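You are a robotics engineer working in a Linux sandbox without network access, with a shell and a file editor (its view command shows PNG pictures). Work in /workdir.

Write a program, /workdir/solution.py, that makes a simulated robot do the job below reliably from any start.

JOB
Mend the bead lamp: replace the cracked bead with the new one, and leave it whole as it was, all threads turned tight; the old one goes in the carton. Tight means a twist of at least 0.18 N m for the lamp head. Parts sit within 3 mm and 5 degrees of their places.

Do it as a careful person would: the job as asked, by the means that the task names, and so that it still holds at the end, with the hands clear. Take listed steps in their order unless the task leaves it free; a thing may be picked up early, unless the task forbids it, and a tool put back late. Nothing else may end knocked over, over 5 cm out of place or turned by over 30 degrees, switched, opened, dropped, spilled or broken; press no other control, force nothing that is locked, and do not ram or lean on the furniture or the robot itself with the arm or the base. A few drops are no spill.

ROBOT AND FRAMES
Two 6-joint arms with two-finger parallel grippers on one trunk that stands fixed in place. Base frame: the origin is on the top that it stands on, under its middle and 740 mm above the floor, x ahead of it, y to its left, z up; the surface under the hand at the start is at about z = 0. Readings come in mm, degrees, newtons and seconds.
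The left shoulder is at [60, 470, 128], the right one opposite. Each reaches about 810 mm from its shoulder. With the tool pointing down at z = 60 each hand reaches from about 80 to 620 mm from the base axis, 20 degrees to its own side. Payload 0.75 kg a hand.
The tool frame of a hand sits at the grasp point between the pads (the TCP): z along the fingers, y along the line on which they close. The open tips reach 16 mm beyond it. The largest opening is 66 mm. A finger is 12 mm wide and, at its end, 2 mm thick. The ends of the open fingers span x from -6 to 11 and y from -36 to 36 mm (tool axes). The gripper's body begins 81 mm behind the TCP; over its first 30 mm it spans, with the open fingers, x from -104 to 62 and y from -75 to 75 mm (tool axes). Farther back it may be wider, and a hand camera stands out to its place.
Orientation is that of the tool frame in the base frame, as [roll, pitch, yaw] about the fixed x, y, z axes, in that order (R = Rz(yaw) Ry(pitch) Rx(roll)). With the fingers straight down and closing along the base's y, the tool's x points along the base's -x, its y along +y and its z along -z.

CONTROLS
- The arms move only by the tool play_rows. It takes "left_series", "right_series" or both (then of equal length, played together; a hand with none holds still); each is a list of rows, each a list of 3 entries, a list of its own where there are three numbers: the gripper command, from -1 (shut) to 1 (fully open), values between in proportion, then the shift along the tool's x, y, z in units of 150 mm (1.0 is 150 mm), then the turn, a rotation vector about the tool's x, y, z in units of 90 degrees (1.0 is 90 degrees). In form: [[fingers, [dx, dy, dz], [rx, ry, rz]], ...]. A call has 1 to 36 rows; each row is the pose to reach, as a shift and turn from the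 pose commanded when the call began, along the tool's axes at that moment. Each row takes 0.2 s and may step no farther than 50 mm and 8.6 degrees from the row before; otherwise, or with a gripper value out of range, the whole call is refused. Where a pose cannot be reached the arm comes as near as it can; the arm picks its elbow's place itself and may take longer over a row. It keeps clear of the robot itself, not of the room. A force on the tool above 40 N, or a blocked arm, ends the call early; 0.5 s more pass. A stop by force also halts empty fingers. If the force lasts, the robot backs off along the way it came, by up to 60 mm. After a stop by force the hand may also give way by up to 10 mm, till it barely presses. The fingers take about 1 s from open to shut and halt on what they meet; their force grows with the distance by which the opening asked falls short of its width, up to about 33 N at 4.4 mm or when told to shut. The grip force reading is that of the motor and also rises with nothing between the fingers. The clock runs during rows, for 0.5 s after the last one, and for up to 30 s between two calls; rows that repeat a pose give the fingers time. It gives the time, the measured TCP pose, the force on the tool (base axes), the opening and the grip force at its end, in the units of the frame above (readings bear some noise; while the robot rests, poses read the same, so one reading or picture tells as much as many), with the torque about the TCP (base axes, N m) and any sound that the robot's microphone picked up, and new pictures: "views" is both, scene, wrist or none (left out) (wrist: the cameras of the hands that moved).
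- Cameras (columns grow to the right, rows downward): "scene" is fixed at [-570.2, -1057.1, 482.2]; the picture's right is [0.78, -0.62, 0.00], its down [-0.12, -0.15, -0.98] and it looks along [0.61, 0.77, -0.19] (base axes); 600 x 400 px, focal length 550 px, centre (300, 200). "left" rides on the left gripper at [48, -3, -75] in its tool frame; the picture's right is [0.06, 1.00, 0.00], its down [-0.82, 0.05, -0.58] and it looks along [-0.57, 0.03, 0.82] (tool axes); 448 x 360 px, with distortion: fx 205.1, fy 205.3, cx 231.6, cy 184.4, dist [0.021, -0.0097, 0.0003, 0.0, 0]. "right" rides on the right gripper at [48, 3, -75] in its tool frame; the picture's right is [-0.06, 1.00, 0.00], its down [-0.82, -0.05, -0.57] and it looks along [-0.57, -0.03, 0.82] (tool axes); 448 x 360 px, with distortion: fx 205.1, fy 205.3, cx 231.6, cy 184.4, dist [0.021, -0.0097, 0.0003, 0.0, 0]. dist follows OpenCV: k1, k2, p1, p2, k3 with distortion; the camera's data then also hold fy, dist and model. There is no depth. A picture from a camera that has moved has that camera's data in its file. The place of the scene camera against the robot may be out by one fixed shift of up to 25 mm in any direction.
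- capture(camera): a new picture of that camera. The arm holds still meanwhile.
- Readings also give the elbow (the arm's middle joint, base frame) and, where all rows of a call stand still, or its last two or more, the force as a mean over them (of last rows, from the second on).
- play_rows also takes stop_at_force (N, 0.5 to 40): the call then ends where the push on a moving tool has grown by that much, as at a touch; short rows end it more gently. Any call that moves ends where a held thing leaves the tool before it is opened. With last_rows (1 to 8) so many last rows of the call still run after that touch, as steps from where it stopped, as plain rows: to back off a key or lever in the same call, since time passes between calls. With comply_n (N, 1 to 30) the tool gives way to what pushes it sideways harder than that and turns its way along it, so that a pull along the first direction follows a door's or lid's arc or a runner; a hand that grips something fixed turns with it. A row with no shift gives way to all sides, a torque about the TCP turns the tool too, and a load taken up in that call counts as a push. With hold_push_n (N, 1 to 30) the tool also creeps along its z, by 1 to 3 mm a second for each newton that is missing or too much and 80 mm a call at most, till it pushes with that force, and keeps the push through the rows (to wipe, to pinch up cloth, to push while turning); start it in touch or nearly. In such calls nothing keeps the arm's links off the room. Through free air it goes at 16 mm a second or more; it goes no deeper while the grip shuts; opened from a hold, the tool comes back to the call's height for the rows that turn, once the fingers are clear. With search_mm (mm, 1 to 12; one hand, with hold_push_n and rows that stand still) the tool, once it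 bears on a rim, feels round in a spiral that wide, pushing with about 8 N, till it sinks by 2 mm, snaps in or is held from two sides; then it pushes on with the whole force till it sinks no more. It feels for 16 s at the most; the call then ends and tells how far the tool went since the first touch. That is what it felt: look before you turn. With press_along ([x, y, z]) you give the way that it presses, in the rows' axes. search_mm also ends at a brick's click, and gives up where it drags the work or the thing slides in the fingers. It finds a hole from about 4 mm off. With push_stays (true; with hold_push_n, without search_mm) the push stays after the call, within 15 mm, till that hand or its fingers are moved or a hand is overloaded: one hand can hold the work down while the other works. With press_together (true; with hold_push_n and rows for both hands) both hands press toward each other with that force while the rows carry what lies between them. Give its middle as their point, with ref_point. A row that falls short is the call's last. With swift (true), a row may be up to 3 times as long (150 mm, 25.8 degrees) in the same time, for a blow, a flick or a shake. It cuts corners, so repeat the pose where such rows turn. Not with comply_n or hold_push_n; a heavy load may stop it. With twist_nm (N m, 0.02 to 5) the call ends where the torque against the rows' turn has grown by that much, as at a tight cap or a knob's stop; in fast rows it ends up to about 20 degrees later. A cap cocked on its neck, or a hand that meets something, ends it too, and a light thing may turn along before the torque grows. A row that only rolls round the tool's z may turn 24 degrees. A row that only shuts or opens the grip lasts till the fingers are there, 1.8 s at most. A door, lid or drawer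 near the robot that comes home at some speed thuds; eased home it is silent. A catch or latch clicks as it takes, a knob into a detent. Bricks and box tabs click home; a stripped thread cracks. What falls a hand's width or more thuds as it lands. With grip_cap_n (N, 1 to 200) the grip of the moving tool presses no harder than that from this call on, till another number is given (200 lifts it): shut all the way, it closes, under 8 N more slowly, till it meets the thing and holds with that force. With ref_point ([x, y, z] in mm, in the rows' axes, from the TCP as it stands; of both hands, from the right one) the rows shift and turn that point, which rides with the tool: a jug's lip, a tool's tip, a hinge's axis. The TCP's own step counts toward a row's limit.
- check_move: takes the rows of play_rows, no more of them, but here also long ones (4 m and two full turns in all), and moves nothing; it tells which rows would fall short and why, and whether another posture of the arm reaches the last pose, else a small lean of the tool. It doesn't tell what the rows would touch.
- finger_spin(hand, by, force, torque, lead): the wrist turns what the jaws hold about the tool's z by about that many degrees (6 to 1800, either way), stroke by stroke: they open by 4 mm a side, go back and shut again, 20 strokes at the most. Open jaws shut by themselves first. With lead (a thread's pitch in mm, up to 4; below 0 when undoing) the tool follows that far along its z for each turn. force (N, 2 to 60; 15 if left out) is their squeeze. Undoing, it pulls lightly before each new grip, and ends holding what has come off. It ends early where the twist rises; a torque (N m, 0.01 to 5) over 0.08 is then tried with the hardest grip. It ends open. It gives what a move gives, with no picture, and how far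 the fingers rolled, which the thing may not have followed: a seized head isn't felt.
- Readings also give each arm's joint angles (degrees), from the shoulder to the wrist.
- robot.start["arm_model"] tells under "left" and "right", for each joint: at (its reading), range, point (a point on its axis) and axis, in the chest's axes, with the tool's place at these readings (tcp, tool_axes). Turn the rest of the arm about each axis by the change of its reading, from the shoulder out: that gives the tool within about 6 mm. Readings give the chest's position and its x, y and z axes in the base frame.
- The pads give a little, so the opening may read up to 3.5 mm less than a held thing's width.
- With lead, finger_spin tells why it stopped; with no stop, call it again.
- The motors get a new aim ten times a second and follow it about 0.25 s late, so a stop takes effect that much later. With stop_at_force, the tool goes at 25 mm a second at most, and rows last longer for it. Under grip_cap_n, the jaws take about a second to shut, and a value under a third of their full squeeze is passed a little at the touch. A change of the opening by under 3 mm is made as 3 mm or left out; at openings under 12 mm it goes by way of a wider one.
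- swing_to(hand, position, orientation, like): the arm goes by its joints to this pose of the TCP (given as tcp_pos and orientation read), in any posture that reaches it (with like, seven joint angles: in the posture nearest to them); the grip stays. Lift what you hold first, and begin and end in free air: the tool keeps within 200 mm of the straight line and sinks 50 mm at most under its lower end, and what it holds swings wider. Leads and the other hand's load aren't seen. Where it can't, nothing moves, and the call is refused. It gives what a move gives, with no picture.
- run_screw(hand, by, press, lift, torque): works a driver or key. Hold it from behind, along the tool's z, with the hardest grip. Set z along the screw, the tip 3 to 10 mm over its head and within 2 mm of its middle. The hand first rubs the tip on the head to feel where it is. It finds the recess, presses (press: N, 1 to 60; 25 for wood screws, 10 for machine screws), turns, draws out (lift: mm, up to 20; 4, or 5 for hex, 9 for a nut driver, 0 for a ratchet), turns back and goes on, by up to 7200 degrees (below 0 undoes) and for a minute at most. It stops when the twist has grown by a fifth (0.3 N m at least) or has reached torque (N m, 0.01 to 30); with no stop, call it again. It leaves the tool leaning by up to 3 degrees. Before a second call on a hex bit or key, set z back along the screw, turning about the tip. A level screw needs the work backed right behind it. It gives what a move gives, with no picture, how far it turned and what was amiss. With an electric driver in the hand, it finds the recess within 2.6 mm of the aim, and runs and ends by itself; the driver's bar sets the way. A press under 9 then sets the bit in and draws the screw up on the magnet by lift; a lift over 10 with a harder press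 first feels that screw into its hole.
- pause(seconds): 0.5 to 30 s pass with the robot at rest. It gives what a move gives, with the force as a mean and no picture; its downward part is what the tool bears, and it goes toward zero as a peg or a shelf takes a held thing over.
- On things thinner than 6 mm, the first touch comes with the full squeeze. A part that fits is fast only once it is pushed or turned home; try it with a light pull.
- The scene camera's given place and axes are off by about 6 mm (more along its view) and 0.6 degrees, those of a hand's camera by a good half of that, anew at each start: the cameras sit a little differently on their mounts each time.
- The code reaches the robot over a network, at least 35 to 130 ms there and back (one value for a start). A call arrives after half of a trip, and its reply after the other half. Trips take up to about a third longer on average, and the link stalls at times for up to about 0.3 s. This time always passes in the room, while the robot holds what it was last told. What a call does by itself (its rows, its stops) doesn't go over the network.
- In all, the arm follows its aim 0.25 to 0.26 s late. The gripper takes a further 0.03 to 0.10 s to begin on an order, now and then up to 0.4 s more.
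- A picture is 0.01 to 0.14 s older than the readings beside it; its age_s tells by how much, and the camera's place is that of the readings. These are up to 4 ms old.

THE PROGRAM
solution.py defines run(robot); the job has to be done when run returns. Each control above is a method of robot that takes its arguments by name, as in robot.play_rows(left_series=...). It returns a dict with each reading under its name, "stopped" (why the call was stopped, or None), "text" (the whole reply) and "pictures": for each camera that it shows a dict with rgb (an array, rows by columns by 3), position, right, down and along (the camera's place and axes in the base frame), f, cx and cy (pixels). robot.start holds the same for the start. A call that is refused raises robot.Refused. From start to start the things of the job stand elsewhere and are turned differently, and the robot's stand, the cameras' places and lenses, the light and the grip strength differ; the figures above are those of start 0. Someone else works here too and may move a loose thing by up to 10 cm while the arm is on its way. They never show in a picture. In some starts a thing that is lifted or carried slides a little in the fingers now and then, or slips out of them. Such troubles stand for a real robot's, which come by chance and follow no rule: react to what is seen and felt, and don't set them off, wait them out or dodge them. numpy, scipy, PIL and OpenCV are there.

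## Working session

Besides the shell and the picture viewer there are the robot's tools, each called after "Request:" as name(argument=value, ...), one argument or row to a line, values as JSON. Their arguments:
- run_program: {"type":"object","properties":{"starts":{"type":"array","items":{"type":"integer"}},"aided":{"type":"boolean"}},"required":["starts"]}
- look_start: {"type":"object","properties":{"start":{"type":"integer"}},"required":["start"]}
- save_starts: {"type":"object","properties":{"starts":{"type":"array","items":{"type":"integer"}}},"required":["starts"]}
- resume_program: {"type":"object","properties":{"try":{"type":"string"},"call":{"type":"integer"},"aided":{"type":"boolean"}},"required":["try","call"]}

Start 0 reads:
clock: 0.0
left_tcp_pos: [351.5, 378.7, 320.9]
left_orientation: [179.9, -0.5, 180.0]
left_wrist_force: [0.5, -0.1, -0.2]
left_wrist_torque: [-0.07, 0.01, 0.0]
left_width: 66.0
left_grasp_force: 0.0
left_joint angles: [17.3, -7.5, 0.0, 80.6, 0.0, 107.4, 17.3]
left_elbow: [79.0, 464.0, 433.2]
right_tcp_pos: [300.5, -469.5, 326.3]
right_orientation: [179.9, -0.3, -180.0]
right_wrist_force: [-0.1, 0.0, 0.6]
right_wrist_torque: [0.0, 0.0, 0.02]
right_width: 66.0
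right_grasp_force: 0.1
right_joint angles: [0.0, -19.3, 0.0, 90.7, 0.1, 108.9, 0.0]
right_elbow: [16.9, -470.0, 431.1]
chest position: [-0.0, -0.2, 128.0]
chest axes: [[1.0, 0.0, 0.0], [0.0, 1.0, 0.0], [0.0, 0.0, 1.0]]
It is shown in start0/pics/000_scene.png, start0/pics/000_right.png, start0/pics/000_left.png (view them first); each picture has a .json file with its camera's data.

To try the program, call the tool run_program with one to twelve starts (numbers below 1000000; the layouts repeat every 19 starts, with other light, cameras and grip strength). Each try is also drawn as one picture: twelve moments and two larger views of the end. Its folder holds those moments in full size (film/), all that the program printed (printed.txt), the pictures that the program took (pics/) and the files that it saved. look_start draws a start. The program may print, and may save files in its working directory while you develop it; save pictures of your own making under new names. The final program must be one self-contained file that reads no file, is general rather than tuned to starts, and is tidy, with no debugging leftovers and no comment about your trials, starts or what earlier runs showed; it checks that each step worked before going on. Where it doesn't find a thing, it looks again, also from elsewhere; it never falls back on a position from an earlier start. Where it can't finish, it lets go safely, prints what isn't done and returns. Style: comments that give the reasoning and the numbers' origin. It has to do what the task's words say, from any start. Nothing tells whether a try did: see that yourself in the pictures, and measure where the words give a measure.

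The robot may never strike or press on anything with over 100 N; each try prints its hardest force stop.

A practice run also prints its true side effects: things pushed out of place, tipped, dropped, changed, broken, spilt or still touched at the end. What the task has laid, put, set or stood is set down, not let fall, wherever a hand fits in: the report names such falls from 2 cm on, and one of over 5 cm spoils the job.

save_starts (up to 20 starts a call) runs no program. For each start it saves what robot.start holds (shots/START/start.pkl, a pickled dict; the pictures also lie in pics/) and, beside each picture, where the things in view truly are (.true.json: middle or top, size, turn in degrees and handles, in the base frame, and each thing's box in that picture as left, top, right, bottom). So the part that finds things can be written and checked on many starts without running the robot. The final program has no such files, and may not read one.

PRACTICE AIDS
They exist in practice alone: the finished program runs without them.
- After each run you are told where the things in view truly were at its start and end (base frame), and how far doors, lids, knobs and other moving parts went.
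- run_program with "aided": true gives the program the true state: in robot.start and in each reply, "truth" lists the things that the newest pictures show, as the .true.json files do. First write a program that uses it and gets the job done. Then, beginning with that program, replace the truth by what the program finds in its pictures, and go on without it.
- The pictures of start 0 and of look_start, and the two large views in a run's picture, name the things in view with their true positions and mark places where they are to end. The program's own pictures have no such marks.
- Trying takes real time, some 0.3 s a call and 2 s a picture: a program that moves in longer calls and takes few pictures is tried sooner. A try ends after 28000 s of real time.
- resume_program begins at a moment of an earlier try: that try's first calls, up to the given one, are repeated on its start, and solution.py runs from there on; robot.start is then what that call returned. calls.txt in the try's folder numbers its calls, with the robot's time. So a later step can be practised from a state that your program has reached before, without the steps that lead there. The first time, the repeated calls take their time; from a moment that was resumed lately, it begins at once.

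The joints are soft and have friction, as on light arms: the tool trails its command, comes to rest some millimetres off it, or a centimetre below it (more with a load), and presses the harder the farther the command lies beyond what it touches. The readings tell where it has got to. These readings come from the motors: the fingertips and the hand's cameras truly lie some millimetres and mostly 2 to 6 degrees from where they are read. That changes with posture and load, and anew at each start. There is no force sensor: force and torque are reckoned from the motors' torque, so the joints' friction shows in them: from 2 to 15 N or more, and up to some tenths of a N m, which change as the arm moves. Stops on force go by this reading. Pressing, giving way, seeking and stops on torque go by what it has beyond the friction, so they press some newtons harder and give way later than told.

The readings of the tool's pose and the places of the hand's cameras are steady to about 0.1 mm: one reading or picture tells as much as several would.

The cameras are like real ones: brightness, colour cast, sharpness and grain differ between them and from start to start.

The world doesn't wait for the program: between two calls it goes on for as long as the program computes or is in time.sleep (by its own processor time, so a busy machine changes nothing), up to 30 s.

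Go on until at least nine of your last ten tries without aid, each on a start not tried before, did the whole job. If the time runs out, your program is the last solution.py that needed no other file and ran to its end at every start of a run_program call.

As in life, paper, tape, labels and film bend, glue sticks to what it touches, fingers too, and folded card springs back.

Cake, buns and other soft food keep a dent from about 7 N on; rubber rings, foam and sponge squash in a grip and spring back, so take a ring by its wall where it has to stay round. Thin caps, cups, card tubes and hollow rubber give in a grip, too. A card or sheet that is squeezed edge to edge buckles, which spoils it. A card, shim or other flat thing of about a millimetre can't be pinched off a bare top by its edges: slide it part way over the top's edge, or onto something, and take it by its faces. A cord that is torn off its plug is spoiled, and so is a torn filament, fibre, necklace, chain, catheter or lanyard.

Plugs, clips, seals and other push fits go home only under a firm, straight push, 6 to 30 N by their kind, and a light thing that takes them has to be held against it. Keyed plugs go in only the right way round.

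```bash
cd /workdir; ls -laR . | head -50; for f in start0/pics/*.json; do echo $f; cat $f; echo; done; nproc; free -g; python3 -c "import numpy, scipy, cv2, PIL, sys; print(sys.version, numpy.__version__, scipy.__version__, cv2.__version__, PIL.__version__)"
```

```text
.:
total 16
drwxr-xr-x  4 agent agent 4096 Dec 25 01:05 .
drwxr-xr-x 22 root  root  4096 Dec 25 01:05 ..
drwxr-xr-x  2 agent agent 4096 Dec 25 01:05 pics
drwxr-xr-x  3 agent agent 4096 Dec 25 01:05 start0

./pics:
total 8
drwxr-xr-x 2 agent agent 4096 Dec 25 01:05 .
drwxr-xr-x 4 agent agent 4096 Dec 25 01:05 ..

./start0:
total 12
drwxr-xr-x 3 agent agent 4096 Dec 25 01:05 .
drwxr-xr-x 4 agent agent 4096 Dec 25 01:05 ..
drwxr-xr-x 2 agent agent 4096 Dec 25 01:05 pics

./start0/pics:
total 772
drwxr-xr-x 2 agent agent   4096 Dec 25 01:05 .
drwxr-xr-x 3 agent agent   4096 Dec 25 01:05 ..
-rw-r--r-- 1 agent agent    268 Jan  1  1970 000_left.json
-rw-r--r-- 1 agent agent 197340 Jan  1  1970 000_left.png
-rw-r--r-- 1 agent agent    271 Jan  1  1970 000_right.json
-rw-r--r-- 1 agent agent 208131 Jan  1  1970 000_right.png
-rw-r--r-- 1 agent agent    198 Jan  1  1970 000_scene.json
-rw-r--r-- 1 agent agent 360026 Jan  1  1970 000_scene.png
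start0/pics/000_left.json
{"position": [304.4, 376.7, 395.1], "right": [-0.0588, 0.9983, 0.0017], "down": [0.8208, 0.0474, 0.5692], "along": [0.5682, 0.0348, -0.8222], "f": 205.1, "cx": 231.6, "cy": 184.4, "fy": 205.3, "dist": [0.021, -0.0097, 0.0003, 0.0, 0], "model": "radial", "age_s": 0.05}
start0/pics/000_right.json
{"position": [253.0, -467.5, 401.9], "right": [0.0607, 0.9981, 0.0013], "down": [0.8195, -0.0506, 0.5708], "along": [0.5698, -0.0336, -0.8211], "f": 205.1, "cx": 231.6, "cy": 184.4, "fy": 205.3, "dist": [0.021, -0.0097, 0.0003, 0.0, 0], "model": "radial", "age_s": 0.027}
start0/pics/000_scene.json
{"position": [-570.2, -1057.1, 482.2], "right": [0.7847, -0.6199, 0.0], "down": [-0.1173, -0.1485, -0.9819], "along": [0.6087, 0.7705, -0.1893], "f": 549.5, "cx": 300.0, "cy": 200.0, "age_s": 0.042}
2
               total        used        free      shared  buff/cache   available
Mem:               3           0           3           0           0           3
Swap:              0           0           0
3.13.15 (main, Aug  5 2026, 12:25:43) [GCC 15.3.0] 2.3.5 1.16.1 4.12.0 12.3.0
```

View /workdir/start0/pics/000_scene.png

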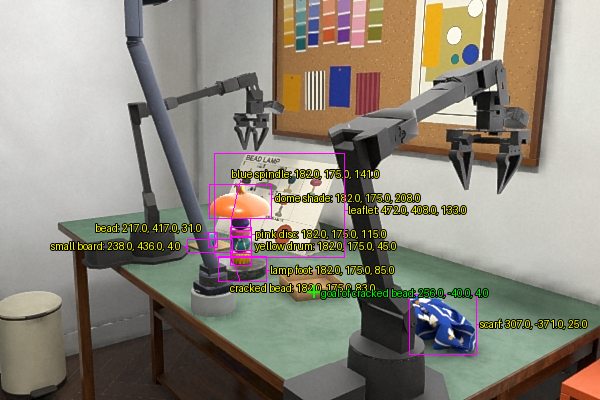

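View /workdir/start0/pics/000_right.png

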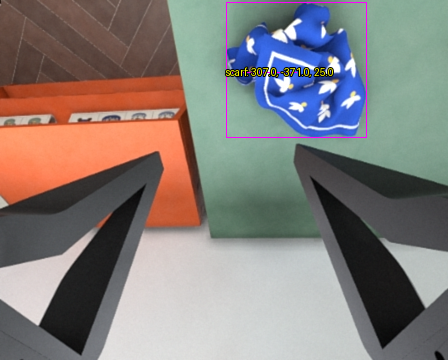

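View /workdir/start0/pics/000_left.png

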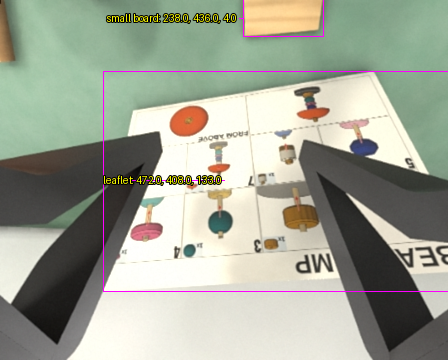

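Request:
save_starts(
  starts=[0,1,2,3,4,5,6,7,8,9,10,11,12,13,14,15,16,17,18],
)

```text
shots/0: start.pkl, pics/000_scene.true.json, pics/000_right.true.json, pics/000_left.true.json
shots/1: start.pkl, pics/000_scene.true.json, pics/000_right.true.json, pics/000_left.true.json
shots/2: start.pkl, pics/000_scene.true.json, pics/000_right.true.json, pics/000_left.true.json
shots/3: start.pkl, pics/000_scene.true.json, pics/000_right.true.json, pics/000_left.true.json
shots/4: start.pkl, pics/000_scene.true.json, pics/000_right.true.json, pics/000_left.true.json
shots/5: start.pkl, pics/000_scene.true.json, pics/000_right.true.json, pics/000_left.true.json
shots/6: start.pkl, pics/000_scene.true.json, pics/000_right.true.json, pics/000_left.true.json
shots/7: start.pkl, pics/000_scene.true.json, pics/000_right.true.json, pics/000_left.true.json
shots/8: start.pkl, pics/000_scene.true.json, pics/000_right.true.json, pics/000_left.true.json
shots/9: start.pkl, pics/000_scene.true.json, pics/000_right.true.json, pics/000_left.true.json
shots/10: start.pkl, pics/000_scene.true.json, pics/000_right.true.json, pics/000_left.true.json
shots/11: start.pkl, pics/000_scene.true.json, pics/000_right.true.json, pics/000_left.true.json
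shots/12: start.pkl, pics/000_scene.true.json, pics/000_right.true.json, pics/000_left.true.json
shots/13: start.pkl, pics/000_scene.true.json, pics/000_right.true.json, pics/000_left.true.json
shots/14: start.pkl, pics/000_scene.true.json, pics/000_right.true.json, pics/000_left.true.json
shots/15: start.pkl, pics/000_scene.true.json, pics/000_right.true.json, pics/000_left.true.json
shots/16: start.pkl, pics/000_scene.true.json, pics/000_right.true.json, pics/000_left.true.json
shots/17: start.pkl, pics/000_scene.true.json, pics/000_right.true.json, pics/000_left.true.json
shots/18: start.pkl, pics/000_scene.true.json, pics/000_right.true.json, pics/000_left.true.json
```

```bash
cd /workdir; ls -R shots/0; for f in shots/0/pics/*.true.json; do echo $f; python3 -c "
import json,sys
d=json.load(open('$f'))
if isinstance(d,list):
  for x in d: print(x)
else: print(d)
"; done; python3 -c "
import pickle
d=pickle.load(open('shots/0/start.pkl','rb'))
for k,v in d.items():
    if k=='pictures':
        for c,p in v.items(): print(c,{a:(b if a!='rgb' else b.shape) for a,b in p.items()})
    else: print(k,':',v)
"
```

```text
shots/0:
pics
start.pkl

shots/0/pics:
000_left.json
000_left.png
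000_left.true.json
000_right.json
000_right.png
000_right.true.json
000_scene.json
000_scene.png
000_scene.true.json
shots/0/pics/000_left.true.json
{'time_s': 0.0, 'things': [{'name': 'lamp foot', 'centre': [182.0, 175.0, 85.0], 'size': [140.0, 140.0, 170.0], 'yaw': -80.0, 'tilt': 0, 'foot_top_z': [0.0, 170.0]}, {'name': 'yellow drum', 'centre': [182.0, 175.0, 45.0], 'size': [54.0, 51.0, 30.0], 'yaw': -80.0, 'tilt': 0, 'foot_top_z': [30.0, 60.0]}, {'name': 'bead', 'centre': [217.0, 417.0, 31.0], 'size': [54.0, 51.0, 46.0], 'yaw': 26.0, 'tilt': 0, 'foot_top_z': [8.0, 54.0]}, {'name': 'pink disc', 'centre': [182.0, 175.0, 115.0], 'size': [56.0, 53.0, 18.0], 'yaw': -80.0, 'tilt': 0, 'foot_top_z': [106.0, 124.0]}, {'name': 'blue spindle', 'centre': [182.0, 175.0, 141.0], 'size': [50.0, 48.0, 34.0], 'yaw': -80.0, 'tilt': 0, 'foot_top_z': [124.0, 158.0]}, {'name': 'dome shade', 'centre': [182.0, 175.0, 208.0], 'size': [164.0, 164.0, 72.0], 'yaw': -80.0, 'tilt': 0, 'foot_top_z': [172.0, 244.0]}, {'name': 'cracked bead', 'centre': [182.0, 175.0, 83.0], 'size': [54.0, 51.0, 46.0], 'yaw': -80.0, 'tilt': 0, 'foot_top_z': [60.0, 106.0]}, {'name': 'scrap tray', 'top': [256.0, -40.0, 4.0], 'size': [124.0, 124.0], 'yaw': -108.0}, {'name': 'leaflet', 'centre': [472.0, 408.0, 133.0], 'size': [420.0, 193.0, 265.0], 'yaw': -80.0, 'tilt': 0, 'foot_top_z': [0.0, 265.0], 'box': [103, 71, 465, 291]}, {'name': 'scarf', 'centre': [307.0, -371.0, 25.0], 'corners': [[223.0, -371.0, 22.0], [270.0, -489.0, 23.0], [427.0, -328.0, 5.0], [400.0, -245.0, 1.0]], 'top_z': 65.0, 'own_corners': [[291.0, -389.0, 6.0], [272.0, -489.0, 36.0], [252.0, -434.0, 53.0], [410.0, -254.0, 1.0]], 'lies_open': 0.25}, {'name': 'small board', 'centre': [238.0, 436.0, 4.0], 'size': [110.0, 110.0, 8.0], 'yaw': -85.0, 'tilt':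 0, 'foot_top_z': [0.0, 8.0], 'box': [243, -3, 323, 36]}]}
shots/0/pics/000_right.true.json
{'time_s': 0.0, 'things': [{'name': 'lamp foot', 'centre': [182.0, 175.0, 85.0], 'size': [140.0, 140.0, 170.0], 'yaw': -80.0, 'tilt': 0, 'foot_top_z': [0.0, 170.0]}, {'name': 'yellow drum', 'centre': [182.0, 175.0, 45.0], 'size': [54.0, 51.0, 30.0], 'yaw': -80.0, 'tilt': 0, 'foot_top_z': [30.0, 60.0]}, {'name': 'bead', 'centre': [217.0, 417.0, 31.0], 'size': [54.0, 51.0, 46.0], 'yaw': 26.0, 'tilt': 0, 'foot_top_z': [8.0, 54.0]}, {'name': 'pink disc', 'centre': [182.0, 175.0, 115.0], 'size': [56.0, 53.0, 18.0], 'yaw': -80.0, 'tilt': 0, 'foot_top_z': [106.0, 124.0]}, {'name': 'blue spindle', 'centre': [182.0, 175.0, 141.0], 'size': [50.0, 48.0, 34.0], 'yaw': -80.0, 'tilt': 0, 'foot_top_z': [124.0, 158.0]}, {'name': 'dome shade', 'centre': [182.0, 175.0, 208.0], 'size': [164.0, 164.0, 72.0], 'yaw': -80.0, 'tilt': 0, 'foot_top_z': [172.0, 244.0]}, {'name': 'cracked bead', 'centre': [182.0, 175.0, 83.0], 'size': [54.0, 51.0, 46.0], 'yaw': -80.0, 'tilt': 0, 'foot_top_z': [60.0, 106.0]}, {'name': 'scrap tray', 'top': [256.0, -40.0, 4.0], 'size': [124.0, 124.0], 'yaw': -108.0}, {'name': 'leaflet', 'centre': [472.0, 408.0, 133.0], 'size': [420.0, 193.0, 265.0], 'yaw': -80.0, 'tilt': 0, 'foot_top_z': [0.0, 265.0]}, {'name': 'scarf', 'centre': [307.0, -371.0, 25.0], 'corners': [[223.0, -371.0, 22.0], [270.0, -489.0, 23.0], [427.0, -328.0, 5.0], [400.0, -245.0, 1.0]], 'top_z': 65.0, 'own_corners': [[291.0, -389.0, 6.0], [272.0, -489.0, 36.0], [252.0, -434.0, 53.0], [410.0, -254.0, 1.0]], 'lies_open': 0.25, 'box': [226, 2, 366, 137]}, {'name': 'small board', 'centre': [238.0, 436.0, 4.0], 'size': [110.0, 110.0, 8.0], 'yaw': -85.0, 'tilt': 0, 'foot_top_z': [0.0, 8.0]}]}
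shots/0/pics/000_scene.true.json
{'time_s': 0.0, 'things': [{'name': 'lamp foot', 'centre': [182.0, 175.0, 85.0], 'size': [140.0, 140.0, 170.0], 'yaw': -80.0, 'tilt': 0, 'foot_top_z': [0.0, 170.0], 'box': [218, 256, 266, 281]}, {'name': 'yellow drum', 'centre': [182.0, 175.0, 45.0], 'size': [54.0, 51.0, 30.0], 'yaw': -80.0, 'tilt': 0, 'foot_top_z': [30.0, 60.0], 'box': [230, 250, 251, 265]}, {'name': 'bead', 'centre': [217.0, 417.0, 31.0], 'size': [54.0, 51.0, 46.0], 'yaw': 26.0, 'tilt': 0, 'foot_top_z': [8.0, 54.0], 'box': [208, 232, 217, 247]}, {'name': 'pink disc', 'centre': [182.0, 175.0, 115.0], 'size': [56.0, 53.0, 18.0], 'yaw': -80.0, 'tilt': 0, 'foot_top_z': [106.0, 124.0], 'box': [230, 227, 251, 237]}, {'name': 'blue spindle', 'centre': [182.0, 175.0, 141.0], 'size': [50.0, 48.0, 34.0], 'yaw': -80.0, 'tilt': 0, 'foot_top_z': [124.0, 158.0], 'box': [231, 218, 250, 230]}, {'name': 'dome shade', 'centre': [182.0, 175.0, 208.0], 'size': [164.0, 164.0, 72.0], 'yaw': -80.0, 'tilt': 0, 'foot_top_z': [172.0, 244.0], 'box': [209, 184, 271, 218]}, {'name': 'cracked bead', 'centre': [182.0, 175.0, 83.0], 'size': [54.0, 51.0, 46.0], 'yaw': -80.0, 'tilt': 0, 'foot_top_z': [60.0, 106.0], 'box': [230, 236, 251, 253]}, {'name': 'scrap tray', 'top': [256.0, -40.0, 4.0], 'size': [124.0, 124.0], 'yaw': -108.0}, {'name': 'leaflet', 'centre': [472.0, 408.0, 133.0], 'size': [420.0, 193.0, 265.0], 'yaw': -80.0, 'tilt': 0, 'foot_top_z': [0.0, 265.0], 'box': [214, 153, 344, 257]}, {'name': 'scarf', 'centre': [307.0, -371.0, 25.0], 'corners': [[223.0, -371.0, 22.0], [270.0, -489.0, 23.0], [427.0, -328.0, 5.0], [400.0, -245.0, 1.0]], 'top_z': 65.0, 'own_corners': [[291.0, -389.0, 6.0], [272.0, -489.0, 36.0], [252.0, -434.0, 53.0], [410.0, -254.0, 1.0]], 'lies_open': 0.25, 'box': [409, 294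, 476, 354]}, {'name': 'small board', 'centre': [238.0, 436.0, 4.0], 'size': [110.0, 110.0, 8.0], 'yaw': -85.0, 'tilt': 0, 'foot_top_z': [0.0, 8.0], 'box': [187, 239, 232, 252]}]}
stopped : None
text : clock: 0.0
left_tcp_pos: [351.5, 378.7, 320.9]
left_orientation: [179.9, -0.5, 180.0]
left_wrist_force: [0.5, -0.1, -0.2]
left_wrist_torque: [-0.07, 0.01, 0.0]
left_width: 66.0
left_grasp_force: 0.0
left_joint angles: [17.3, -7.5, 0.0, 80.6, 0.0, 107.4, 17.3]
left_elbow: [79.0, 464.0, 433.2]
right_tcp_pos: [300.5, -469.5, 326.3]
right_orientation: [179.9, -0.3, -180.0]
right_wrist_force: [-0.1, 0.0, 0.6]
right_wrist_torque: [0.0, 0.0, 0.02]
right_width: 66.0
right_grasp_force: 0.1
right_joint angles: [0.0, -19.3, 0.0, 90.7, 0.1, 108.9, 0.0]
right_elbow: [16.9, -470.0, 431.1]
chest position: [-0.0, -0.2, 128.0]
chest axes: [[1.0, 0.0, 0.0], [0.0, 1.0, 0.0], [0.0, 0.0, 1.0]]
clock : 0.0
left_tcp_pos : [351.5, 378.7, 320.9]
left_orientation : [179.9, -0.5, 180.0]
left_wrist_force : [0.5, -0.1, -0.2]
left_wrist_torque : [-0.07, 0.01, 0.0]
left_width : 66.0
left_grasp_force : 0.0
left_joint angles : [17.3, -7.5, 0.0, 80.6, 0.0, 107.4, 17.3]
left_elbow : [79.0, 464.0, 433.2]
right_tcp_pos : [300.5, -469.5, 326.3]
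right_orientation : [179.9, -0.3, -180.0]
right_wrist_force : [-0.1, 0.0, 0.6]
right_wrist_torque : [0.0, 0.0, 0.02]
right_width : 66.0
right_grasp_force : 0.1
right_joint angles : [0.0, -19.3, 0.0, 90.7, 0.1, 108.9, 0.0]
right_elbow : [16.9, -470.0, 431.1]
chest position : [-0.0, -0.2, 128.0]
chest axes : [[1.0, 0.0, 0.0], [0.0, 1.0, 0.0], [0.0, 0.0, 1.0]]
scene {'position': array([ -570.2, -1057.1,   482.2]), 'right': array([ 0.7847, -0.6199,  0.    ]), 'down': array([-0.1173, -0.1485, -0.9819]), 'along': array([ 0.6087,  0.7705, -0.1893]), 'f': 549.5, 'cx': 300.0, 'cy': 200.0, 'age_s': 0.042, 'rgb': (400, 600, 3)}
right {'position': array([ 253. , -467.5,  401.9]), 'right': array([0.0607, 0.9981, 0.0013]), 'down': array([ 0.8195, -0.0506,  0.5708]), 'along': array([ 0.5698, -0.0336, -0.8211]), 'f': 205.1, 'cx': 231.6, 'cy': 184.4, 'fy': 205.3, 'dist': array([ 0.021 , -0.0097,  0.0003,  0.    ,  0.    ]), 'model': 'radial', 'age_s': 0.027, 'rgb': (360, 448, 3)}
left {'position': array([304.4, 376.7, 395.1]), 'right': array([-0.0588,  0.9983,  0.0017]), 'down': array([0.8208, 0.0474, 0.5692]), 'along': array([ 0.5682,  0.0348, -0.8222]), 'f': 205.1, 'cx': 231.6, 'cy': 184.4, 'fy': 205.3, 'dist': array([ 0.021 , -0.0097,  0.0003,  0.    ,  0.    ]), 'model': 'radial', 'age_s': 0.05, 'rgb': (360, 448, 3)}
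arm_model : {'left': {'at': [17.32, -7.47, 0.0, 80.58, 0.05, 107.41, 17.3], 'range': [[-175.0, 175.0], [-104.0, 70.0], [0.0, 0.0], [2.0, 178.0], [-175.0, 175.0], [-105.0, 126.0], [-175.0, 175.0]], 'point': [[60.0, 470.0, -48.0], [60.0, 470.0, 0.0], [60.0, 470.0, 0.0], [79.1, 464.0, 305.2], [261.8, 407.1, 363.4], [353.1, 378.6, 392.4], [352.2, 378.8, 287.7]], 'axis': [[0.0, 0.0, -1.0], [0.2978, 0.9546, 0.0], [0.0, 0.0, 0.0], [0.2978, 0.9546, 0.0], [-0.9134, 0.2849, -0.2906], [0.298, 0.9546, -0.0008], [0.0087, -0.0019, 1.0]], 'slides': [False, False, False, False, False, False, False], 'tcp': [351.5, 378.9, 192.7], 'tool_axes': [[-1.0, -0.0002, 0.0079], [-0.0002, 1.0, 0.0019], [-0.0079, 0.0019, -1.0]]}, 'right': {'at': [0.01, -19.27, 0.0, 90.74, 0.12, 108.89, -0.03], 'range': [[-175.0, 175.0], [-104.0, 70.0], [0.0, 0.0], [2.0, 178.0], [-175.0, 175.0], [-105.0, 126.0], [-175.0, 175.0]], 'point': [[60.0, -470.0, -48.0], [60.0, -470.0, 0.0], [60.0, -470.0, 0.0], [17.2, -470.0, 302.9], [206.8, -470.0, 366.5], [301.6, -470.0, 398.2], [301.0, -469.8, 293.5]], 'axis': [[0.0, 0.0, 1.0], [-0.0001, 1.0, 0.0], [0.0, 0.0, 0.0], [-0.0001, 1.0, 0.0], [0.9481, 0.0001, 0.3179], [-0.0008, 1.0, 0.002], [-0.0062, 0.002, -1.0]], 'slides': [False, False, False, False, False, False, False], 'tcp': [300.5, -469.6, 198.5], 'tool_axes': [[-1.0, -0.0004, 0.0054], [-0.0004, 1.0, 0.002], [-0.0054, 0.002, -1.0]]}}
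```

```bash
cd /workdir; python3 -c "
import json,pickle
for s in range(19):
    d=json.load(open(f'shots/{s}/pics/000_scene.true.json'))
    st=pickle.load(open(f'shots/{s}/start.pkl','rb'))
    print('---',s, st['left_tcp_pos'],st['right_tcp_pos'],st['chest position'], 'cam',st['pictures']['scene']['position'],st['pictures']['scene']['f'])
    for t in d['things']:
        print('   ',t['name'],t.get('centre',t.get('top')),t.get('size'),t.get('yaw'),t.get('foot_top_z'), 'V' if 'box' in t else '')
"
mkdir -p viz; python3 -c "
from PIL import Image
for k in range(0,19,6):
    W=Image.new('RGB',(1800,800))
    for i,s in enumerate(range(k,min(k+6,19))):
        W.paste(Image.open(f'shots/{s}/pics/000_scene.png'),((i%3)*600,(i//3)*400))
    W.save(f'viz/scenes{k}.png')
"
```

```text
--- 0 [351.5, 378.7, 320.9] [300.5, -469.5, 326.3] [-0.0, -0.2, 128.0] cam [ -570.2 -1057.1   482.2] 549.5
    lamp foot [182.0, 175.0, 85.0] [140.0, 140.0, 170.0] -80.0 [0.0, 170.0] V
    yellow drum [182.0, 175.0, 45.0] [54.0, 51.0, 30.0] -80.0 [30.0, 60.0] V
    bead [217.0, 417.0, 31.0] [54.0, 51.0, 46.0] 26.0 [8.0, 54.0] V
    pink disc [182.0, 175.0, 115.0] [56.0, 53.0, 18.0] -80.0 [106.0, 124.0] V
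    blue spindle [182.0, 175.0, 141.0] [50.0, 48.0, 34.0] -80.0 [124.0, 158.0] V
    dome shade [182.0, 175.0, 208.0] [164.0, 164.0, 72.0] -80.0 [172.0, 244.0] V
    cracked bead [182.0, 175.0, 83.0] [54.0, 51.0, 46.0] -80.0 [60.0, 106.0] V
    scrap tray [256.0, -40.0, 4.0] [124.0, 124.0] -108.0 None 
    leaflet [472.0, 408.0, 133.0] [420.0, 193.0, 265.0] -80.0 [0.0, 265.0] V
    scarf [307.0, -371.0, 25.0] None None None V
    small board [238.0, 436.0, 4.0] [110.0, 110.0, 8.0] -85.0 [0.0, 8.0] V
--- 1 [293.3, 386.2, 364.3] [300.3, -470.2, 326.0] [0.1, -0.0, 128.0] cam [-1260.9  1084.8   524.3] 549.5
    lamp foot [96.0, 235.0, 85.0] [140.0, 140.0, 170.0] -116.0 [0.0, 170.0] V
    yellow drum [96.0, 235.0, 45.0] [54.0, 51.0, 30.0] -116.0 [30.0, 60.0] V
    bead [290.0, 482.0, 31.0] [54.0, 51.0, 46.0] -128.0 [8.0, 54.0] V
    pink disc [96.0, 235.0, 115.0] [56.0, 53.0, 18.0] -116.0 [106.0, 124.0] V
    blue spindle [96.0, 235.0, 141.0] [50.0, 48.0, 34.0] -116.0 [124.0, 158.0] V
    dome shade [96.0, 235.0, 208.0] [164.0, 164.0, 72.0] -116.0 [172.0, 244.0] V
    cracked bead [96.0, 235.0, 83.0] [54.0, 51.0, 46.0] -116.0 [60.0, 106.0] V
    scarf [307.0, -371.0, 25.0] None None None V
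    leaflet [495.0, 423.0, 133.0] [420.0, 193.0, 265.0] -81.0 [0.0, 265.0] V
    small board [266.0, 433.0, 4.0] [110.0, 110.0, 8.0] -94.0 [0.0, 8.0] V
--- 2 [309.3, 173.0, 319.2] [277.5, -85.7, 318.5] [-0.1, -0.0, 127.9] cam [-515.9 -818.4  693.7] 549.5
    lamp foot [185.0, 27.0, 85.0] [140.0, 140.0, 170.0] -88.0 [0.0, 170.0] V
    yellow drum [185.0, 27.0, 45.0] [54.0, 51.0, 30.0] -88.0 [30.0, 60.0] V
    bead [277.0, 238.0, 26.0] [54.0, 51.0, 46.0] -126.0 [-14.0, 65.0] V
    pink disc [185.0, 27.0, 115.0] [56.0, 53.0, 18.0] -88.0 [106.0, 124.0] V
    blue spindle [185.0, 27.0, 141.0] [50.0, 48.0, 34.0] -88.0 [124.0, 158.0] V
    dome shade [185.0, 27.0, 208.0] [164.0, 164.0, 72.0] -88.0 [172.0, 244.0] V
    cracked bead [185.0, 27.0, 83.0] [54.0, 51.0, 46.0] -88.0 [60.0, 106.0] V
    scrap tray [191.0, -163.0, 4.0] [124.0, 124.0] -60.0 None 
    leaflet [405.0, 306.0, 133.0] [420.0, 193.0, 265.0] -92.0 [0.0, 265.0] V
    carton [191.0, -163.0, 14.0] [130.0, 130.0, 28.0] -60.0 [0.0, 28.0] V
    small board [208.0, 321.0, 4.0] [110.0, 110.0, 8.0] -101.0 [0.0, 8.0] V
--- 3 [335.2, 456.1, 320.2] [300.5, -470.0, 326.7] [0.1, -0.0, 128.1] cam [-595.6 -993.2  615.3] 549.5
    lamp foot [214.0, 212.0, 85.0] [140.0, 140.0, 170.0] -68.0 [0.0, 170.0] V
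    yellow drum [214.0, 212.0, 45.0] [54.0, 51.0, 30.0] -68.0 [30.0, 60.0] V
    bead [241.0, 455.0, 31.0] [54.0, 51.0, 46.0] 43.0 [8.0, 54.0] V
    pink disc [214.0, 212.0, 115.0] [56.0, 53.0, 18.0] -68.0 [106.0, 124.0] V
    blue spindle [214.0, 212.0, 141.0] [50.0, 48.0, 34.0] -68.0 [124.0, 158.0] V
    dome shade [214.0, 212.0, 208.0] [164.0, 164.0, 72.0] -68.0 [172.0, 244.0] V
    cracked bead [214.0, 212.0, 83.0] [54.0, 51.0, 46.0] -68.0 [60.0, 106.0] V
    scrap tray [231.0, -41.0, 4.0] [124.0, 124.0] -98.0 None 
    leaflet [467.0, 445.0, 133.0] [420.0, 193.0, 265.0] -83.0 [0.0, 265.0] V
    scarf [307.0, -371.0, 25.0] None None None V
    small board [241.0, 418.0, 4.0] [110.0, 110.0, 8.0] -64.0 [0.0, 8.0] V
--- 4 [296.2, 339.4, 358.5] [300.7, -470.0, 326.2] [-0.1, 0.0, 128.0] cam [-284.4  918.   409.6] 549.5
    lamp foot [104.0, 234.0, 85.0] [140.0, 140.0, 170.0] -72.0 [0.0, 170.0] V
    yellow drum [104.0, 234.0, 45.0] [54.0, 51.0, 30.0] -72.0 [30.0, 60.0] V
    bead [221.0, 455.0, 31.0] [54.0, 51.0, 46.0] 72.0 [8.0, 54.0] V
    pink disc [104.0, 234.0, 115.0] [56.0, 53.0, 18.0] -72.0 [106.0, 124.0] V
    blue spindle [104.0, 234.0, 141.0] [50.0, 48.0, 34.0] -72.0 [124.0, 158.0] V
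    dome shade [104.0, 234.0, 208.0] [164.0, 164.0, 72.0] -72.0 [172.0, 244.0] V
    cracked bead [104.0, 234.0, 83.0] [54.0, 51.0, 46.0] -72.0 [60.0, 106.0] V
    scrap tray [264.0, -14.0, 4.0] [124.0, 124.0] -95.0 None 
    scarf [307.0, -371.0, 25.0] None None None V
    leaflet [506.0, 405.0, 133.0] [420.0, 193.0, 265.0] -79.0 [0.0, 265.0] V
    small board [270.0, 451.0, 4.0] [110.0, 110.0, 8.0] -99.0 [0.0, 8.0] V
--- 5 [356.2, 479.4, 319.9] [300.5, -469.7, 326.1] [-0.1, 0.1, 127.8] cam [-415.1  887.2  501.7] 549.5
    lamp foot [135.0, 229.0, 85.0] [140.0, 140.0, 170.0] -52.0 [0.0, 170.0] V
    yellow drum [135.0, 229.0, 45.0] [54.0, 51.0, 30.0] -52.0 [30.0, 60.0] V
    bead [287.0, 478.0, 31.0] [54.0, 51.0, 46.0] 58.0 [8.0, 54.0] V
    pink disc [135.0, 229.0, 115.0] [56.0, 53.0, 18.0] -52.0 [106.0, 124.0] V
    blue spindle [135.0, 229.0, 141.0] [50.0, 48.0, 34.0] -52.0 [124.0, 158.0] V
    dome shade [135.0, 229.0, 208.0] [164.0, 164.0, 72.0] -52.0 [172.0, 244.0] V
    cracked bead [135.0, 229.0, 83.0] [54.0, 51.0, 46.0] -52.0 [60.0, 106.0] V
    scrap tray [235.0, 2.0, 4.0] [124.0, 124.0] -114.0 None 
    leaflet [483.0, 431.0, 133.0] [420.0, 193.0, 265.0] -91.0 [0.0, 265.0] V
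    scarf [307.0, -371.0, 25.0] None None None V
    small board [255.0, 450.0, 4.0] [110.0, 110.0, 8.0] -69.0 [0.0, 8.0] V
--- 6 [303.0, 346.9, 361.5] [300.9, -469.8, 326.3] [0.0, -0.1, 127.9] cam [-1470.7 -1220.1  1053.4] 549.5
    lamp foot [218.0, 124.0, 85.0] [140.0, 140.0, 170.0] -9.0 [0.0, 170.0] V
    yellow drum [218.0, 124.0, 45.0] [54.0, 51.0, 30.0] -9.0 [30.0, 60.0] V
    bead [222.0, 487.0, 26.0] [54.0, 51.0, 46.0] -148.0 [-6.0, 58.0] V
    pink disc [218.0, 124.0, 115.0] [56.0, 53.0, 18.0] -9.0 [106.0, 124.0] V
    blue spindle [218.0, 124.0, 141.0] [50.0, 48.0, 34.0] -9.0 [124.0, 158.0] V
    dome shade [218.0, 124.0, 208.0] [164.0, 164.0, 72.0] -9.0 [172.0, 244.0] V
    cracked bead [218.0, 124.0, 83.0] [54.0, 51.0, 46.0] -9.0 [60.0, 106.0] V
    scrap tray [249.0, -131.0, 4.0] [124.0, 124.0] -80.0 None 
    scarf [307.0, -471.0, 25.0] None None None V
    leaflet [467.0, 344.0, 133.0] [420.0, 193.0, 265.0] -100.0 [0.0, 265.0] V
    small board [250.0, 310.0, 4.0] [110.0, 110.0, 8.0] -85.0 [0.0, 8.0] V
--- 7 [331.3, 375.3, 320.3] [300.4, -469.5, 325.8] [-0.1, -0.1, 128.0] cam [-635.5 1092.2  658.8] 549.5
    lamp foot [122.0, 198.0, 85.0] [140.0, 140.0, 170.0] -76.0 [0.0, 170.0] V
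    yellow drum [122.0, 198.0, 45.0] [54.0, 51.0, 30.0] -76.0 [30.0, 60.0] V
    bead [231.0, 453.0, 31.0] [54.0, 51.0, 46.0] -48.0 [8.0, 54.0] V
    pink disc [122.0, 198.0, 115.0] [56.0, 53.0, 18.0] -76.0 [106.0, 124.0] V
    blue spindle [122.0, 198.0, 141.0] [50.0, 48.0, 34.0] -76.0 [124.0, 158.0] V
    dome shade [122.0, 198.0, 208.0] [164.0, 164.0, 72.0] -76.0 [172.0, 244.0] V
    cracked bead [122.0, 198.0, 83.0] [54.0, 51.0, 46.0] -76.0 [60.0, 106.0] V
    scrap tray [254.0, -21.0, 4.0] [124.0, 124.0] -51.0 None 
    leaflet [463.0, 436.0, 133.0] [420.0, 193.0, 265.0] -82.0 [0.0, 265.0] V
    scarf [307.0, -371.0, 25.0] None None None V
    small board [250.0, 475.0, 4.0] [110.0, 110.0, 8.0] -90.0 [0.0, 8.0] V
--- 8 [296.7, 349.7, 321.2] [300.5, -470.1, 326.2] [-0.1, 0.1, 128.1] cam [-536.4 1151.7  464.5] 549.5
    lamp foot [163.0, 69.0, 85.0] [140.0, 140.0, 170.0] -109.0 [0.0, 170.0] V
    yellow drum [163.0, 69.0, 45.0] [54.0, 51.0, 30.0] -109.0 [30.0, 60.0] V
    bead [246.0, 508.0, 23.0] [54.0, 51.0, 46.0] -150.0 [0.0, 46.0] V
    pink disc [163.0, 69.0, 115.0] [56.0, 53.0, 18.0] -109.0 [106.0, 124.0] V
    blue spindle [163.0, 69.0, 141.0] [50.0, 48.0, 34.0] -109.0 [124.0, 158.0] V
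    dome shade [163.0, 69.0, 208.0] [164.0, 164.0, 72.0] -109.0 [172.0, 244.0] V
    cracked bead [163.0, 69.0, 83.0] [54.0, 51.0, 46.0] -109.0 [60.0, 106.0] V
    leaflet [421.0, 351.0, 133.0] [420.0, 193.0, 265.0] -91.0 [0.0, 265.0] V
    scarf [307.0, -471.0, 25.0] None None None V
    small board [250.0, 375.0, 4.0] [110.0, 110.0, 8.0] -90.0 [0.0, 8.0] V
--- 9 [310.3, 371.7, 320.9] [300.4, -470.0, 326.4] [-0.0, 0.0, 127.9] cam [-584.5 -877.8  869.9] 549.5
    lamp foot [202.0, 253.0, 85.0] [140.0, 140.0, 170.0] -28.0 [0.0, 170.0] V
    yellow drum [202.0, 253.0, 45.0] [54.0, 51.0, 30.0] -28.0 [30.0, 60.0] V
    bead [220.0, 417.0, 31.0] [54.0, 51.0, 46.0] 104.0 [8.0, 54.0] V
    pink disc [202.0, 253.0, 115.0] [56.0, 53.0, 18.0] -28.0 [106.0, 124.0] V
    blue spindle [202.0, 253.0, 141.0] [50.0, 48.0, 34.0] -28.0 [124.0, 158.0] V
    dome shade [202.0, 253.0, 208.0] [164.0, 164.0, 72.0] -28.0 [172.0, 244.0] V
    cracked bead [202.0, 253.0, 83.0] [54.0, 51.0, 46.0] -28.0 [60.0, 106.0] V
    scrap tray [262.0, -53.0, 4.0] [124.0, 124.0] -117.0 None 
    leaflet [477.0, 419.0, 133.0] [420.0, 193.0, 265.0] -85.0 [0.0, 265.0] V
    scarf [307.0, -371.0, 25.0] None None None V
    small board [240.0, 474.0, 4.0] [110.0, 110.0, 8.0] -81.0 [0.0, 8.0] V
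--- 10 [243.2, 340.8, 366.7] [300.6, -470.2, 326.1] [0.0, -0.0, 128.1] cam [-559.2 1119.1  634.7] 549.5
    lamp foot [111.0, 202.0, 85.0] [140.0, 140.0, 170.0] -156.0 [0.0, 170.0] V
    yellow drum [111.0, 202.0, 45.0] [54.0, 51.0, 30.0] -156.0 [30.0, 60.0] V
    bead [300.0, 407.0, 31.0] [54.0, 51.0, 46.0] 69.0 [8.0, 54.0] V
    pink disc [111.0, 202.0, 115.0] [56.0, 53.0, 18.0] -156.0 [106.0, 124.0] V
    blue spindle [111.0, 202.0, 141.0] [50.0, 48.0, 34.0] -156.0 [124.0, 158.0] V
    dome shade [111.0, 202.0, 208.0] [164.0, 164.0, 72.0] -156.0 [172.0, 244.0] V
    cracked bead [111.0, 202.0, 83.0] [54.0, 51.0, 46.0] -156.0 [60.0, 106.0] V
    scrap tray [263.0, -90.0, 4.0] [124.0, 124.0] -82.0 None 
    scarf [307.0, -471.0, 25.0] None None None V
    leaflet [470.0, 349.0, 133.0] [420.0, 193.0, 265.0] -97.0 [0.0, 265.0] V
    small board [255.0, 383.0, 4.0] [110.0, 110.0, 8.0] -95.0 [0.0, 8.0] V
--- 11 [335.7, 414.5, 320.4] [300.4, -470.2, 326.5] [-0.0, 0.0, 128.0] cam [ -733.1 -1215.9  1065.2] 549.5
    lamp foot [199.0, 174.0, 85.0] [140.0, 140.0, 170.0] -69.0 [0.0, 170.0] V
    yellow drum [199.0, 174.0, 45.0] [54.0, 51.0, 30.0] -69.0 [30.0, 60.0] V
    bead [223.0, 447.0, 31.0] [54.0, 51.0, 46.0] -140.0 [8.0, 54.0] V
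    pink disc [199.0, 174.0, 115.0] [56.0, 53.0, 18.0] -69.0 [106.0, 124.0] V
    dome shade [199.0, 174.0, 208.0] [164.0, 164.0, 72.0] -69.0 [172.0, 244.0] V
    cracked bead [199.0, 174.0, 83.0] [54.0, 51.0, 46.0] -69.0 [60.0, 106.0] V
    scrap tray [257.0, -39.0, 4.0] [124.0, 124.0] -112.0 None 
    leaflet [499.0, 405.0, 133.0] [420.0, 193.0, 265.0] -89.0 [0.0, 265.0] V
    scarf [307.0, -371.0, 25.0] None None None V
    small board [270.0, 417.0, 4.0] [110.0, 110.0, 8.0] -62.0 [0.0, 8.0] V
--- 12 [287.0, 343.0, 366.0] [301.0, -470.1, 326.3] [0.1, 0.0, 128.0] cam [-258.6  898.4  528.3] 549.5
    lamp foot [179.0, 181.0, 85.0] [140.0, 140.0, 170.0] -103.0 [0.0, 170.0] V
    yellow drum [179.0, 181.0, 45.0] [54.0, 51.0, 30.0] -103.0 [30.0, 60.0] V
    bead [302.0, 445.0, 31.0] [54.0, 51.0, 46.0] -92.0 [8.0, 54.0] V
    pink disc [179.0, 181.0, 115.0] [56.0, 53.0, 18.0] -103.0 [106.0, 124.0] V
    blue spindle [179.0, 181.0, 141.0] [50.0, 48.0, 34.0] -103.0 [124.0, 158.0] V
    dome shade [179.0, 181.0, 208.0] [164.0, 164.0, 72.0] -103.0 [172.0, 244.0] V
    cracked bead [179.0, 181.0, 83.0] [54.0, 51.0, 46.0] -103.0 [60.0, 106.0] V
    scrap tray [244.0, -52.0, 4.0] [124.0, 124.0] -96.0 None 
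    scarf [307.0, -371.0, 25.0] None None None V
    leaflet [494.0, 429.0, 133.0] [420.0, 193.0, 265.0] -81.0 [0.0, 265.0] V
    small board [260.0, 425.0, 4.0] [110.0, 110.0, 8.0] -69.0 [0.0, 8.0] V
--- 13 [282.0, 309.8, 320.5] [300.4, -470.2, 326.4] [0.0, 0.2, 128.0] cam [-550.6  674.   518.6] 549.5
    lamp foot [192.0, 175.0, 85.0] [140.0, 140.0, 170.0] -122.0 [0.0, 170.0] V
    yellow drum [192.0, 175.0, 45.0] [54.0, 51.0, 30.0] -122.0 [30.0, 60.0] V
    bead [200.0, 457.0, 31.0] [54.0, 51.0, 46.0] -51.0 [8.0, 54.0] V
    pink disc [192.0, 175.0, 115.0] [56.0, 53.0, 18.0] -122.0 [106.0, 124.0] V
    blue spindle [192.0, 175.0, 141.0] [50.0, 48.0, 34.0] -122.0 [124.0, 158.0] V
    dome shade [192.0, 175.0, 208.0] [164.0, 164.0, 72.0] -122.0 [172.0, 244.0] V
    cracked bead [192.0, 175.0, 83.0] [54.0, 51.0, 46.0] -122.0 [60.0, 106.0] V
    scrap tray [259.0, -27.0, 4.0] [124.0, 124.0] -103.0 None 
    scarf [307.0, -371.0, 25.0] None None None V
    leaflet [499.0, 422.0, 133.0] [420.0, 193.0, 265.0] -84.0 [0.0, 265.0] V
    small board [239.0, 434.0, 4.0] [110.0, 110.0, 8.0] -97.0 [0.0, 8.0] V
--- 14 [271.0, 319.3, 320.4] [300.3, -470.1, 326.2] [0.0, 0.1, 127.9] cam [-340.4 -791.4  397.7] 549.5
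    lamp foot [195.0, 249.0, 85.0] [140.0, 140.0, 170.0] -48.0 [0.0, 170.0] V
    yellow drum [195.0, 249.0, 45.0] [54.0, 51.0, 30.0] -48.0 [30.0, 60.0] V
    bead [270.0, 463.0, 31.0] [54.0, 51.0, 46.0] -94.0 [8.0, 54.0] V
    pink disc [195.0, 249.0, 115.0] [56.0, 53.0, 18.0] -48.0 [106.0, 124.0] V
    blue spindle [195.0, 249.0, 141.0] [50.0, 48.0, 34.0] -48.0 [124.0, 158.0] V
    dome shade [195.0, 249.0, 208.0] [164.0, 164.0, 72.0] -48.0 [172.0, 244.0] V
    cracked bead [195.0, 249.0, 83.0] [54.0, 51.0, 46.0] -48.0 [60.0, 106.0] V
    scrap tray [262.0, -4.0, 4.0] [124.0, 124.0] -94.0 None 
    scarf [307.0, -371.0, 25.0] None None None V
    leaflet [508.0, 421.0, 133.0] [420.0, 193.0, 265.0] -82.0 [0.0, 265.0] V
    small board [275.0, 494.0, 4.0] [110.0, 110.0, 8.0] -79.0 [0.0, 8.0] V
--- 15 [331.4, 454.5, 320.1] [300.2, -470.4, 326.4] [0.0, -0.2, 128.0] cam [-418.4  826.7  463.2] 549.5
    lamp foot [232.0, 147.0, 85.0] [140.0, 140.0, 170.0] -103.0 [0.0, 170.0] V
    yellow drum [232.0, 147.0, 45.0] [54.0, 51.0, 30.0] -103.0 [30.0, 60.0] V
    bead [254.0, 477.0, 31.0] [54.0, 51.0, 46.0] -177.0 [8.0, 54.0] V
    pink disc [232.0, 147.0, 115.0] [56.0, 53.0, 18.0] -103.0 [106.0, 124.0] V
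    blue spindle [232.0, 147.0, 141.0] [50.0, 48.0, 34.0] -103.0 [124.0, 158.0] V
    dome shade [232.0, 147.0, 208.0] [164.0, 164.0, 72.0] -103.0 [172.0, 244.0] V
    cracked bead [232.0, 147.0, 83.0] [54.0, 51.0, 46.0] -103.0 [60.0, 106.0] V
    scrap tray [252.0, -27.0, 4.0] [124.0, 124.0] -79.0 None 
    leaflet [474.0, 419.0, 133.0] [420.0, 193.0, 265.0] -90.0 [0.0, 265.0] V
    scarf [307.0, -371.0, 25.0] None None None V
    small board [238.0, 519.0, 4.0] [110.0, 110.0, 8.0] -78.0 [0.0, 8.0] V
--- 16 [284.1, 390.3, 349.0] [300.3, -470.1, 326.4] [0.0, 0.0, 128.1] cam [ 24.2 999.5 386.6] 498.0
    lamp foot [174.0, 169.0, 85.0] [140.0, 140.0, 170.0] -134.0 [0.0, 170.0] V
    yellow drum [174.0, 169.0, 45.0] [54.0, 51.0, 30.0] -134.0 [30.0, 60.0] V
    bead [218.0, 354.0, 31.0] [54.0, 51.0, 46.0] -12.0 [8.0, 54.0] V
    pink disc [174.0, 169.0, 115.0] [56.0, 53.0, 18.0] -134.0 [106.0, 124.0] V
    blue spindle [174.0, 169.0, 141.0] [50.0, 48.0, 34.0] -134.0 [124.0, 158.0] V
    dome shade [174.0, 169.0, 208.0] [164.0, 164.0, 72.0] -134.0 [172.0, 244.0] V
    cracked bead [174.0, 169.0, 83.0] [54.0, 51.0, 46.0] -134.0 [60.0, 106.0] V
    scrap tray [230.0, -106.0, 4.0] [124.0, 124.0] -110.0 None 
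    scarf [307.0, -471.0, 25.0] None None None V
    leaflet [462.0, 353.0, 133.0] [420.0, 193.0, 265.0] -101.0 [0.0, 265.0] V
    small board [248.0, 378.0, 4.0] [110.0, 110.0, 8.0] -98.0 [0.0, 8.0] V
--- 17 [346.3, 398.2, 320.2] [300.6, -470.0, 326.5] [-0.0, 0.0, 128.0] cam [-766.6 1013.1  462.4] 549.5
    lamp foot [124.0, 165.0, 85.0] [140.0, 140.0, 170.0] -34.0 [0.0, 170.0] V
    yellow drum [124.0, 165.0, 45.0] [54.0, 51.0, 30.0] -34.0 [30.0, 60.0] V
    bead [226.0, 504.0, 31.0] [54.0, 51.0, 46.0] -113.0 [8.0, 54.0] V
    pink disc [124.0, 165.0, 115.0] [56.0, 53.0, 18.0] -34.0 [106.0, 124.0] V
    blue spindle [124.0, 165.0, 141.0] [50.0, 48.0, 34.0] -34.0 [124.0, 158.0] V
    dome shade [124.0, 165.0, 208.0] [164.0, 164.0, 72.0] -34.0 [172.0, 244.0] V
    cracked bead [124.0, 165.0, 83.0] [54.0, 51.0, 46.0] -34.0 [60.0, 106.0] V
    leaflet [507.0, 414.0, 133.0] [420.0, 193.0, 265.0] -81.0 [0.0, 265.0] V
    scarf [307.0, -371.0, 25.0] None None None V
    small board [258.0, 507.0, 4.0] [110.0, 110.0, 8.0] -90.0 [0.0, 8.0] V
--- 18 [234.4, 347.4, 370.2] [300.3, -470.1, 326.1] [0.0, -0.1, 128.1] cam [-286.9 -760.8  715.5] 531.1
    lamp foot [97.0, 192.0, 85.0] [140.0, 140.0, 170.0] -32.0 [0.0, 170.0] V
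    yellow drum [97.0, 192.0, 45.0] [54.0, 51.0, 30.0] -32.0 [30.0, 60.0] V
    bead [235.0, 373.0, 31.0] [54.0, 51.0, 46.0] -159.0 [8.0, 54.0] 
    pink disc [97.0, 192.0, 115.0] [56.0, 53.0, 18.0] -32.0 [106.0, 124.0] V
    blue spindle [97.0, 192.0, 141.0] [50.0, 48.0, 34.0] -32.0 [124.0, 158.0] V
    dome shade [97.0, 192.0, 208.0] [164.0, 164.0, 72.0] -32.0 [172.0, 244.0] V
    cracked bead [97.0, 192.0, 83.0] [54.0, 51.0, 46.0] -32.0 [60.0, 106.0] V
    scrap tray [186.0, -48.0, 4.0] [124.0, 124.0] -69.0 None 
    scarf [257.0, -421.0, 25.0] None None None V
    leaflet [442.0, 383.0, 133.0] [420.0, 193.0, 265.0] -85.0 [0.0, 265.0] V
    small board [226.0, 397.0, 4.0] [110.0, 110.0, 8.0] -113.0 [0.0, 8.0] V
```

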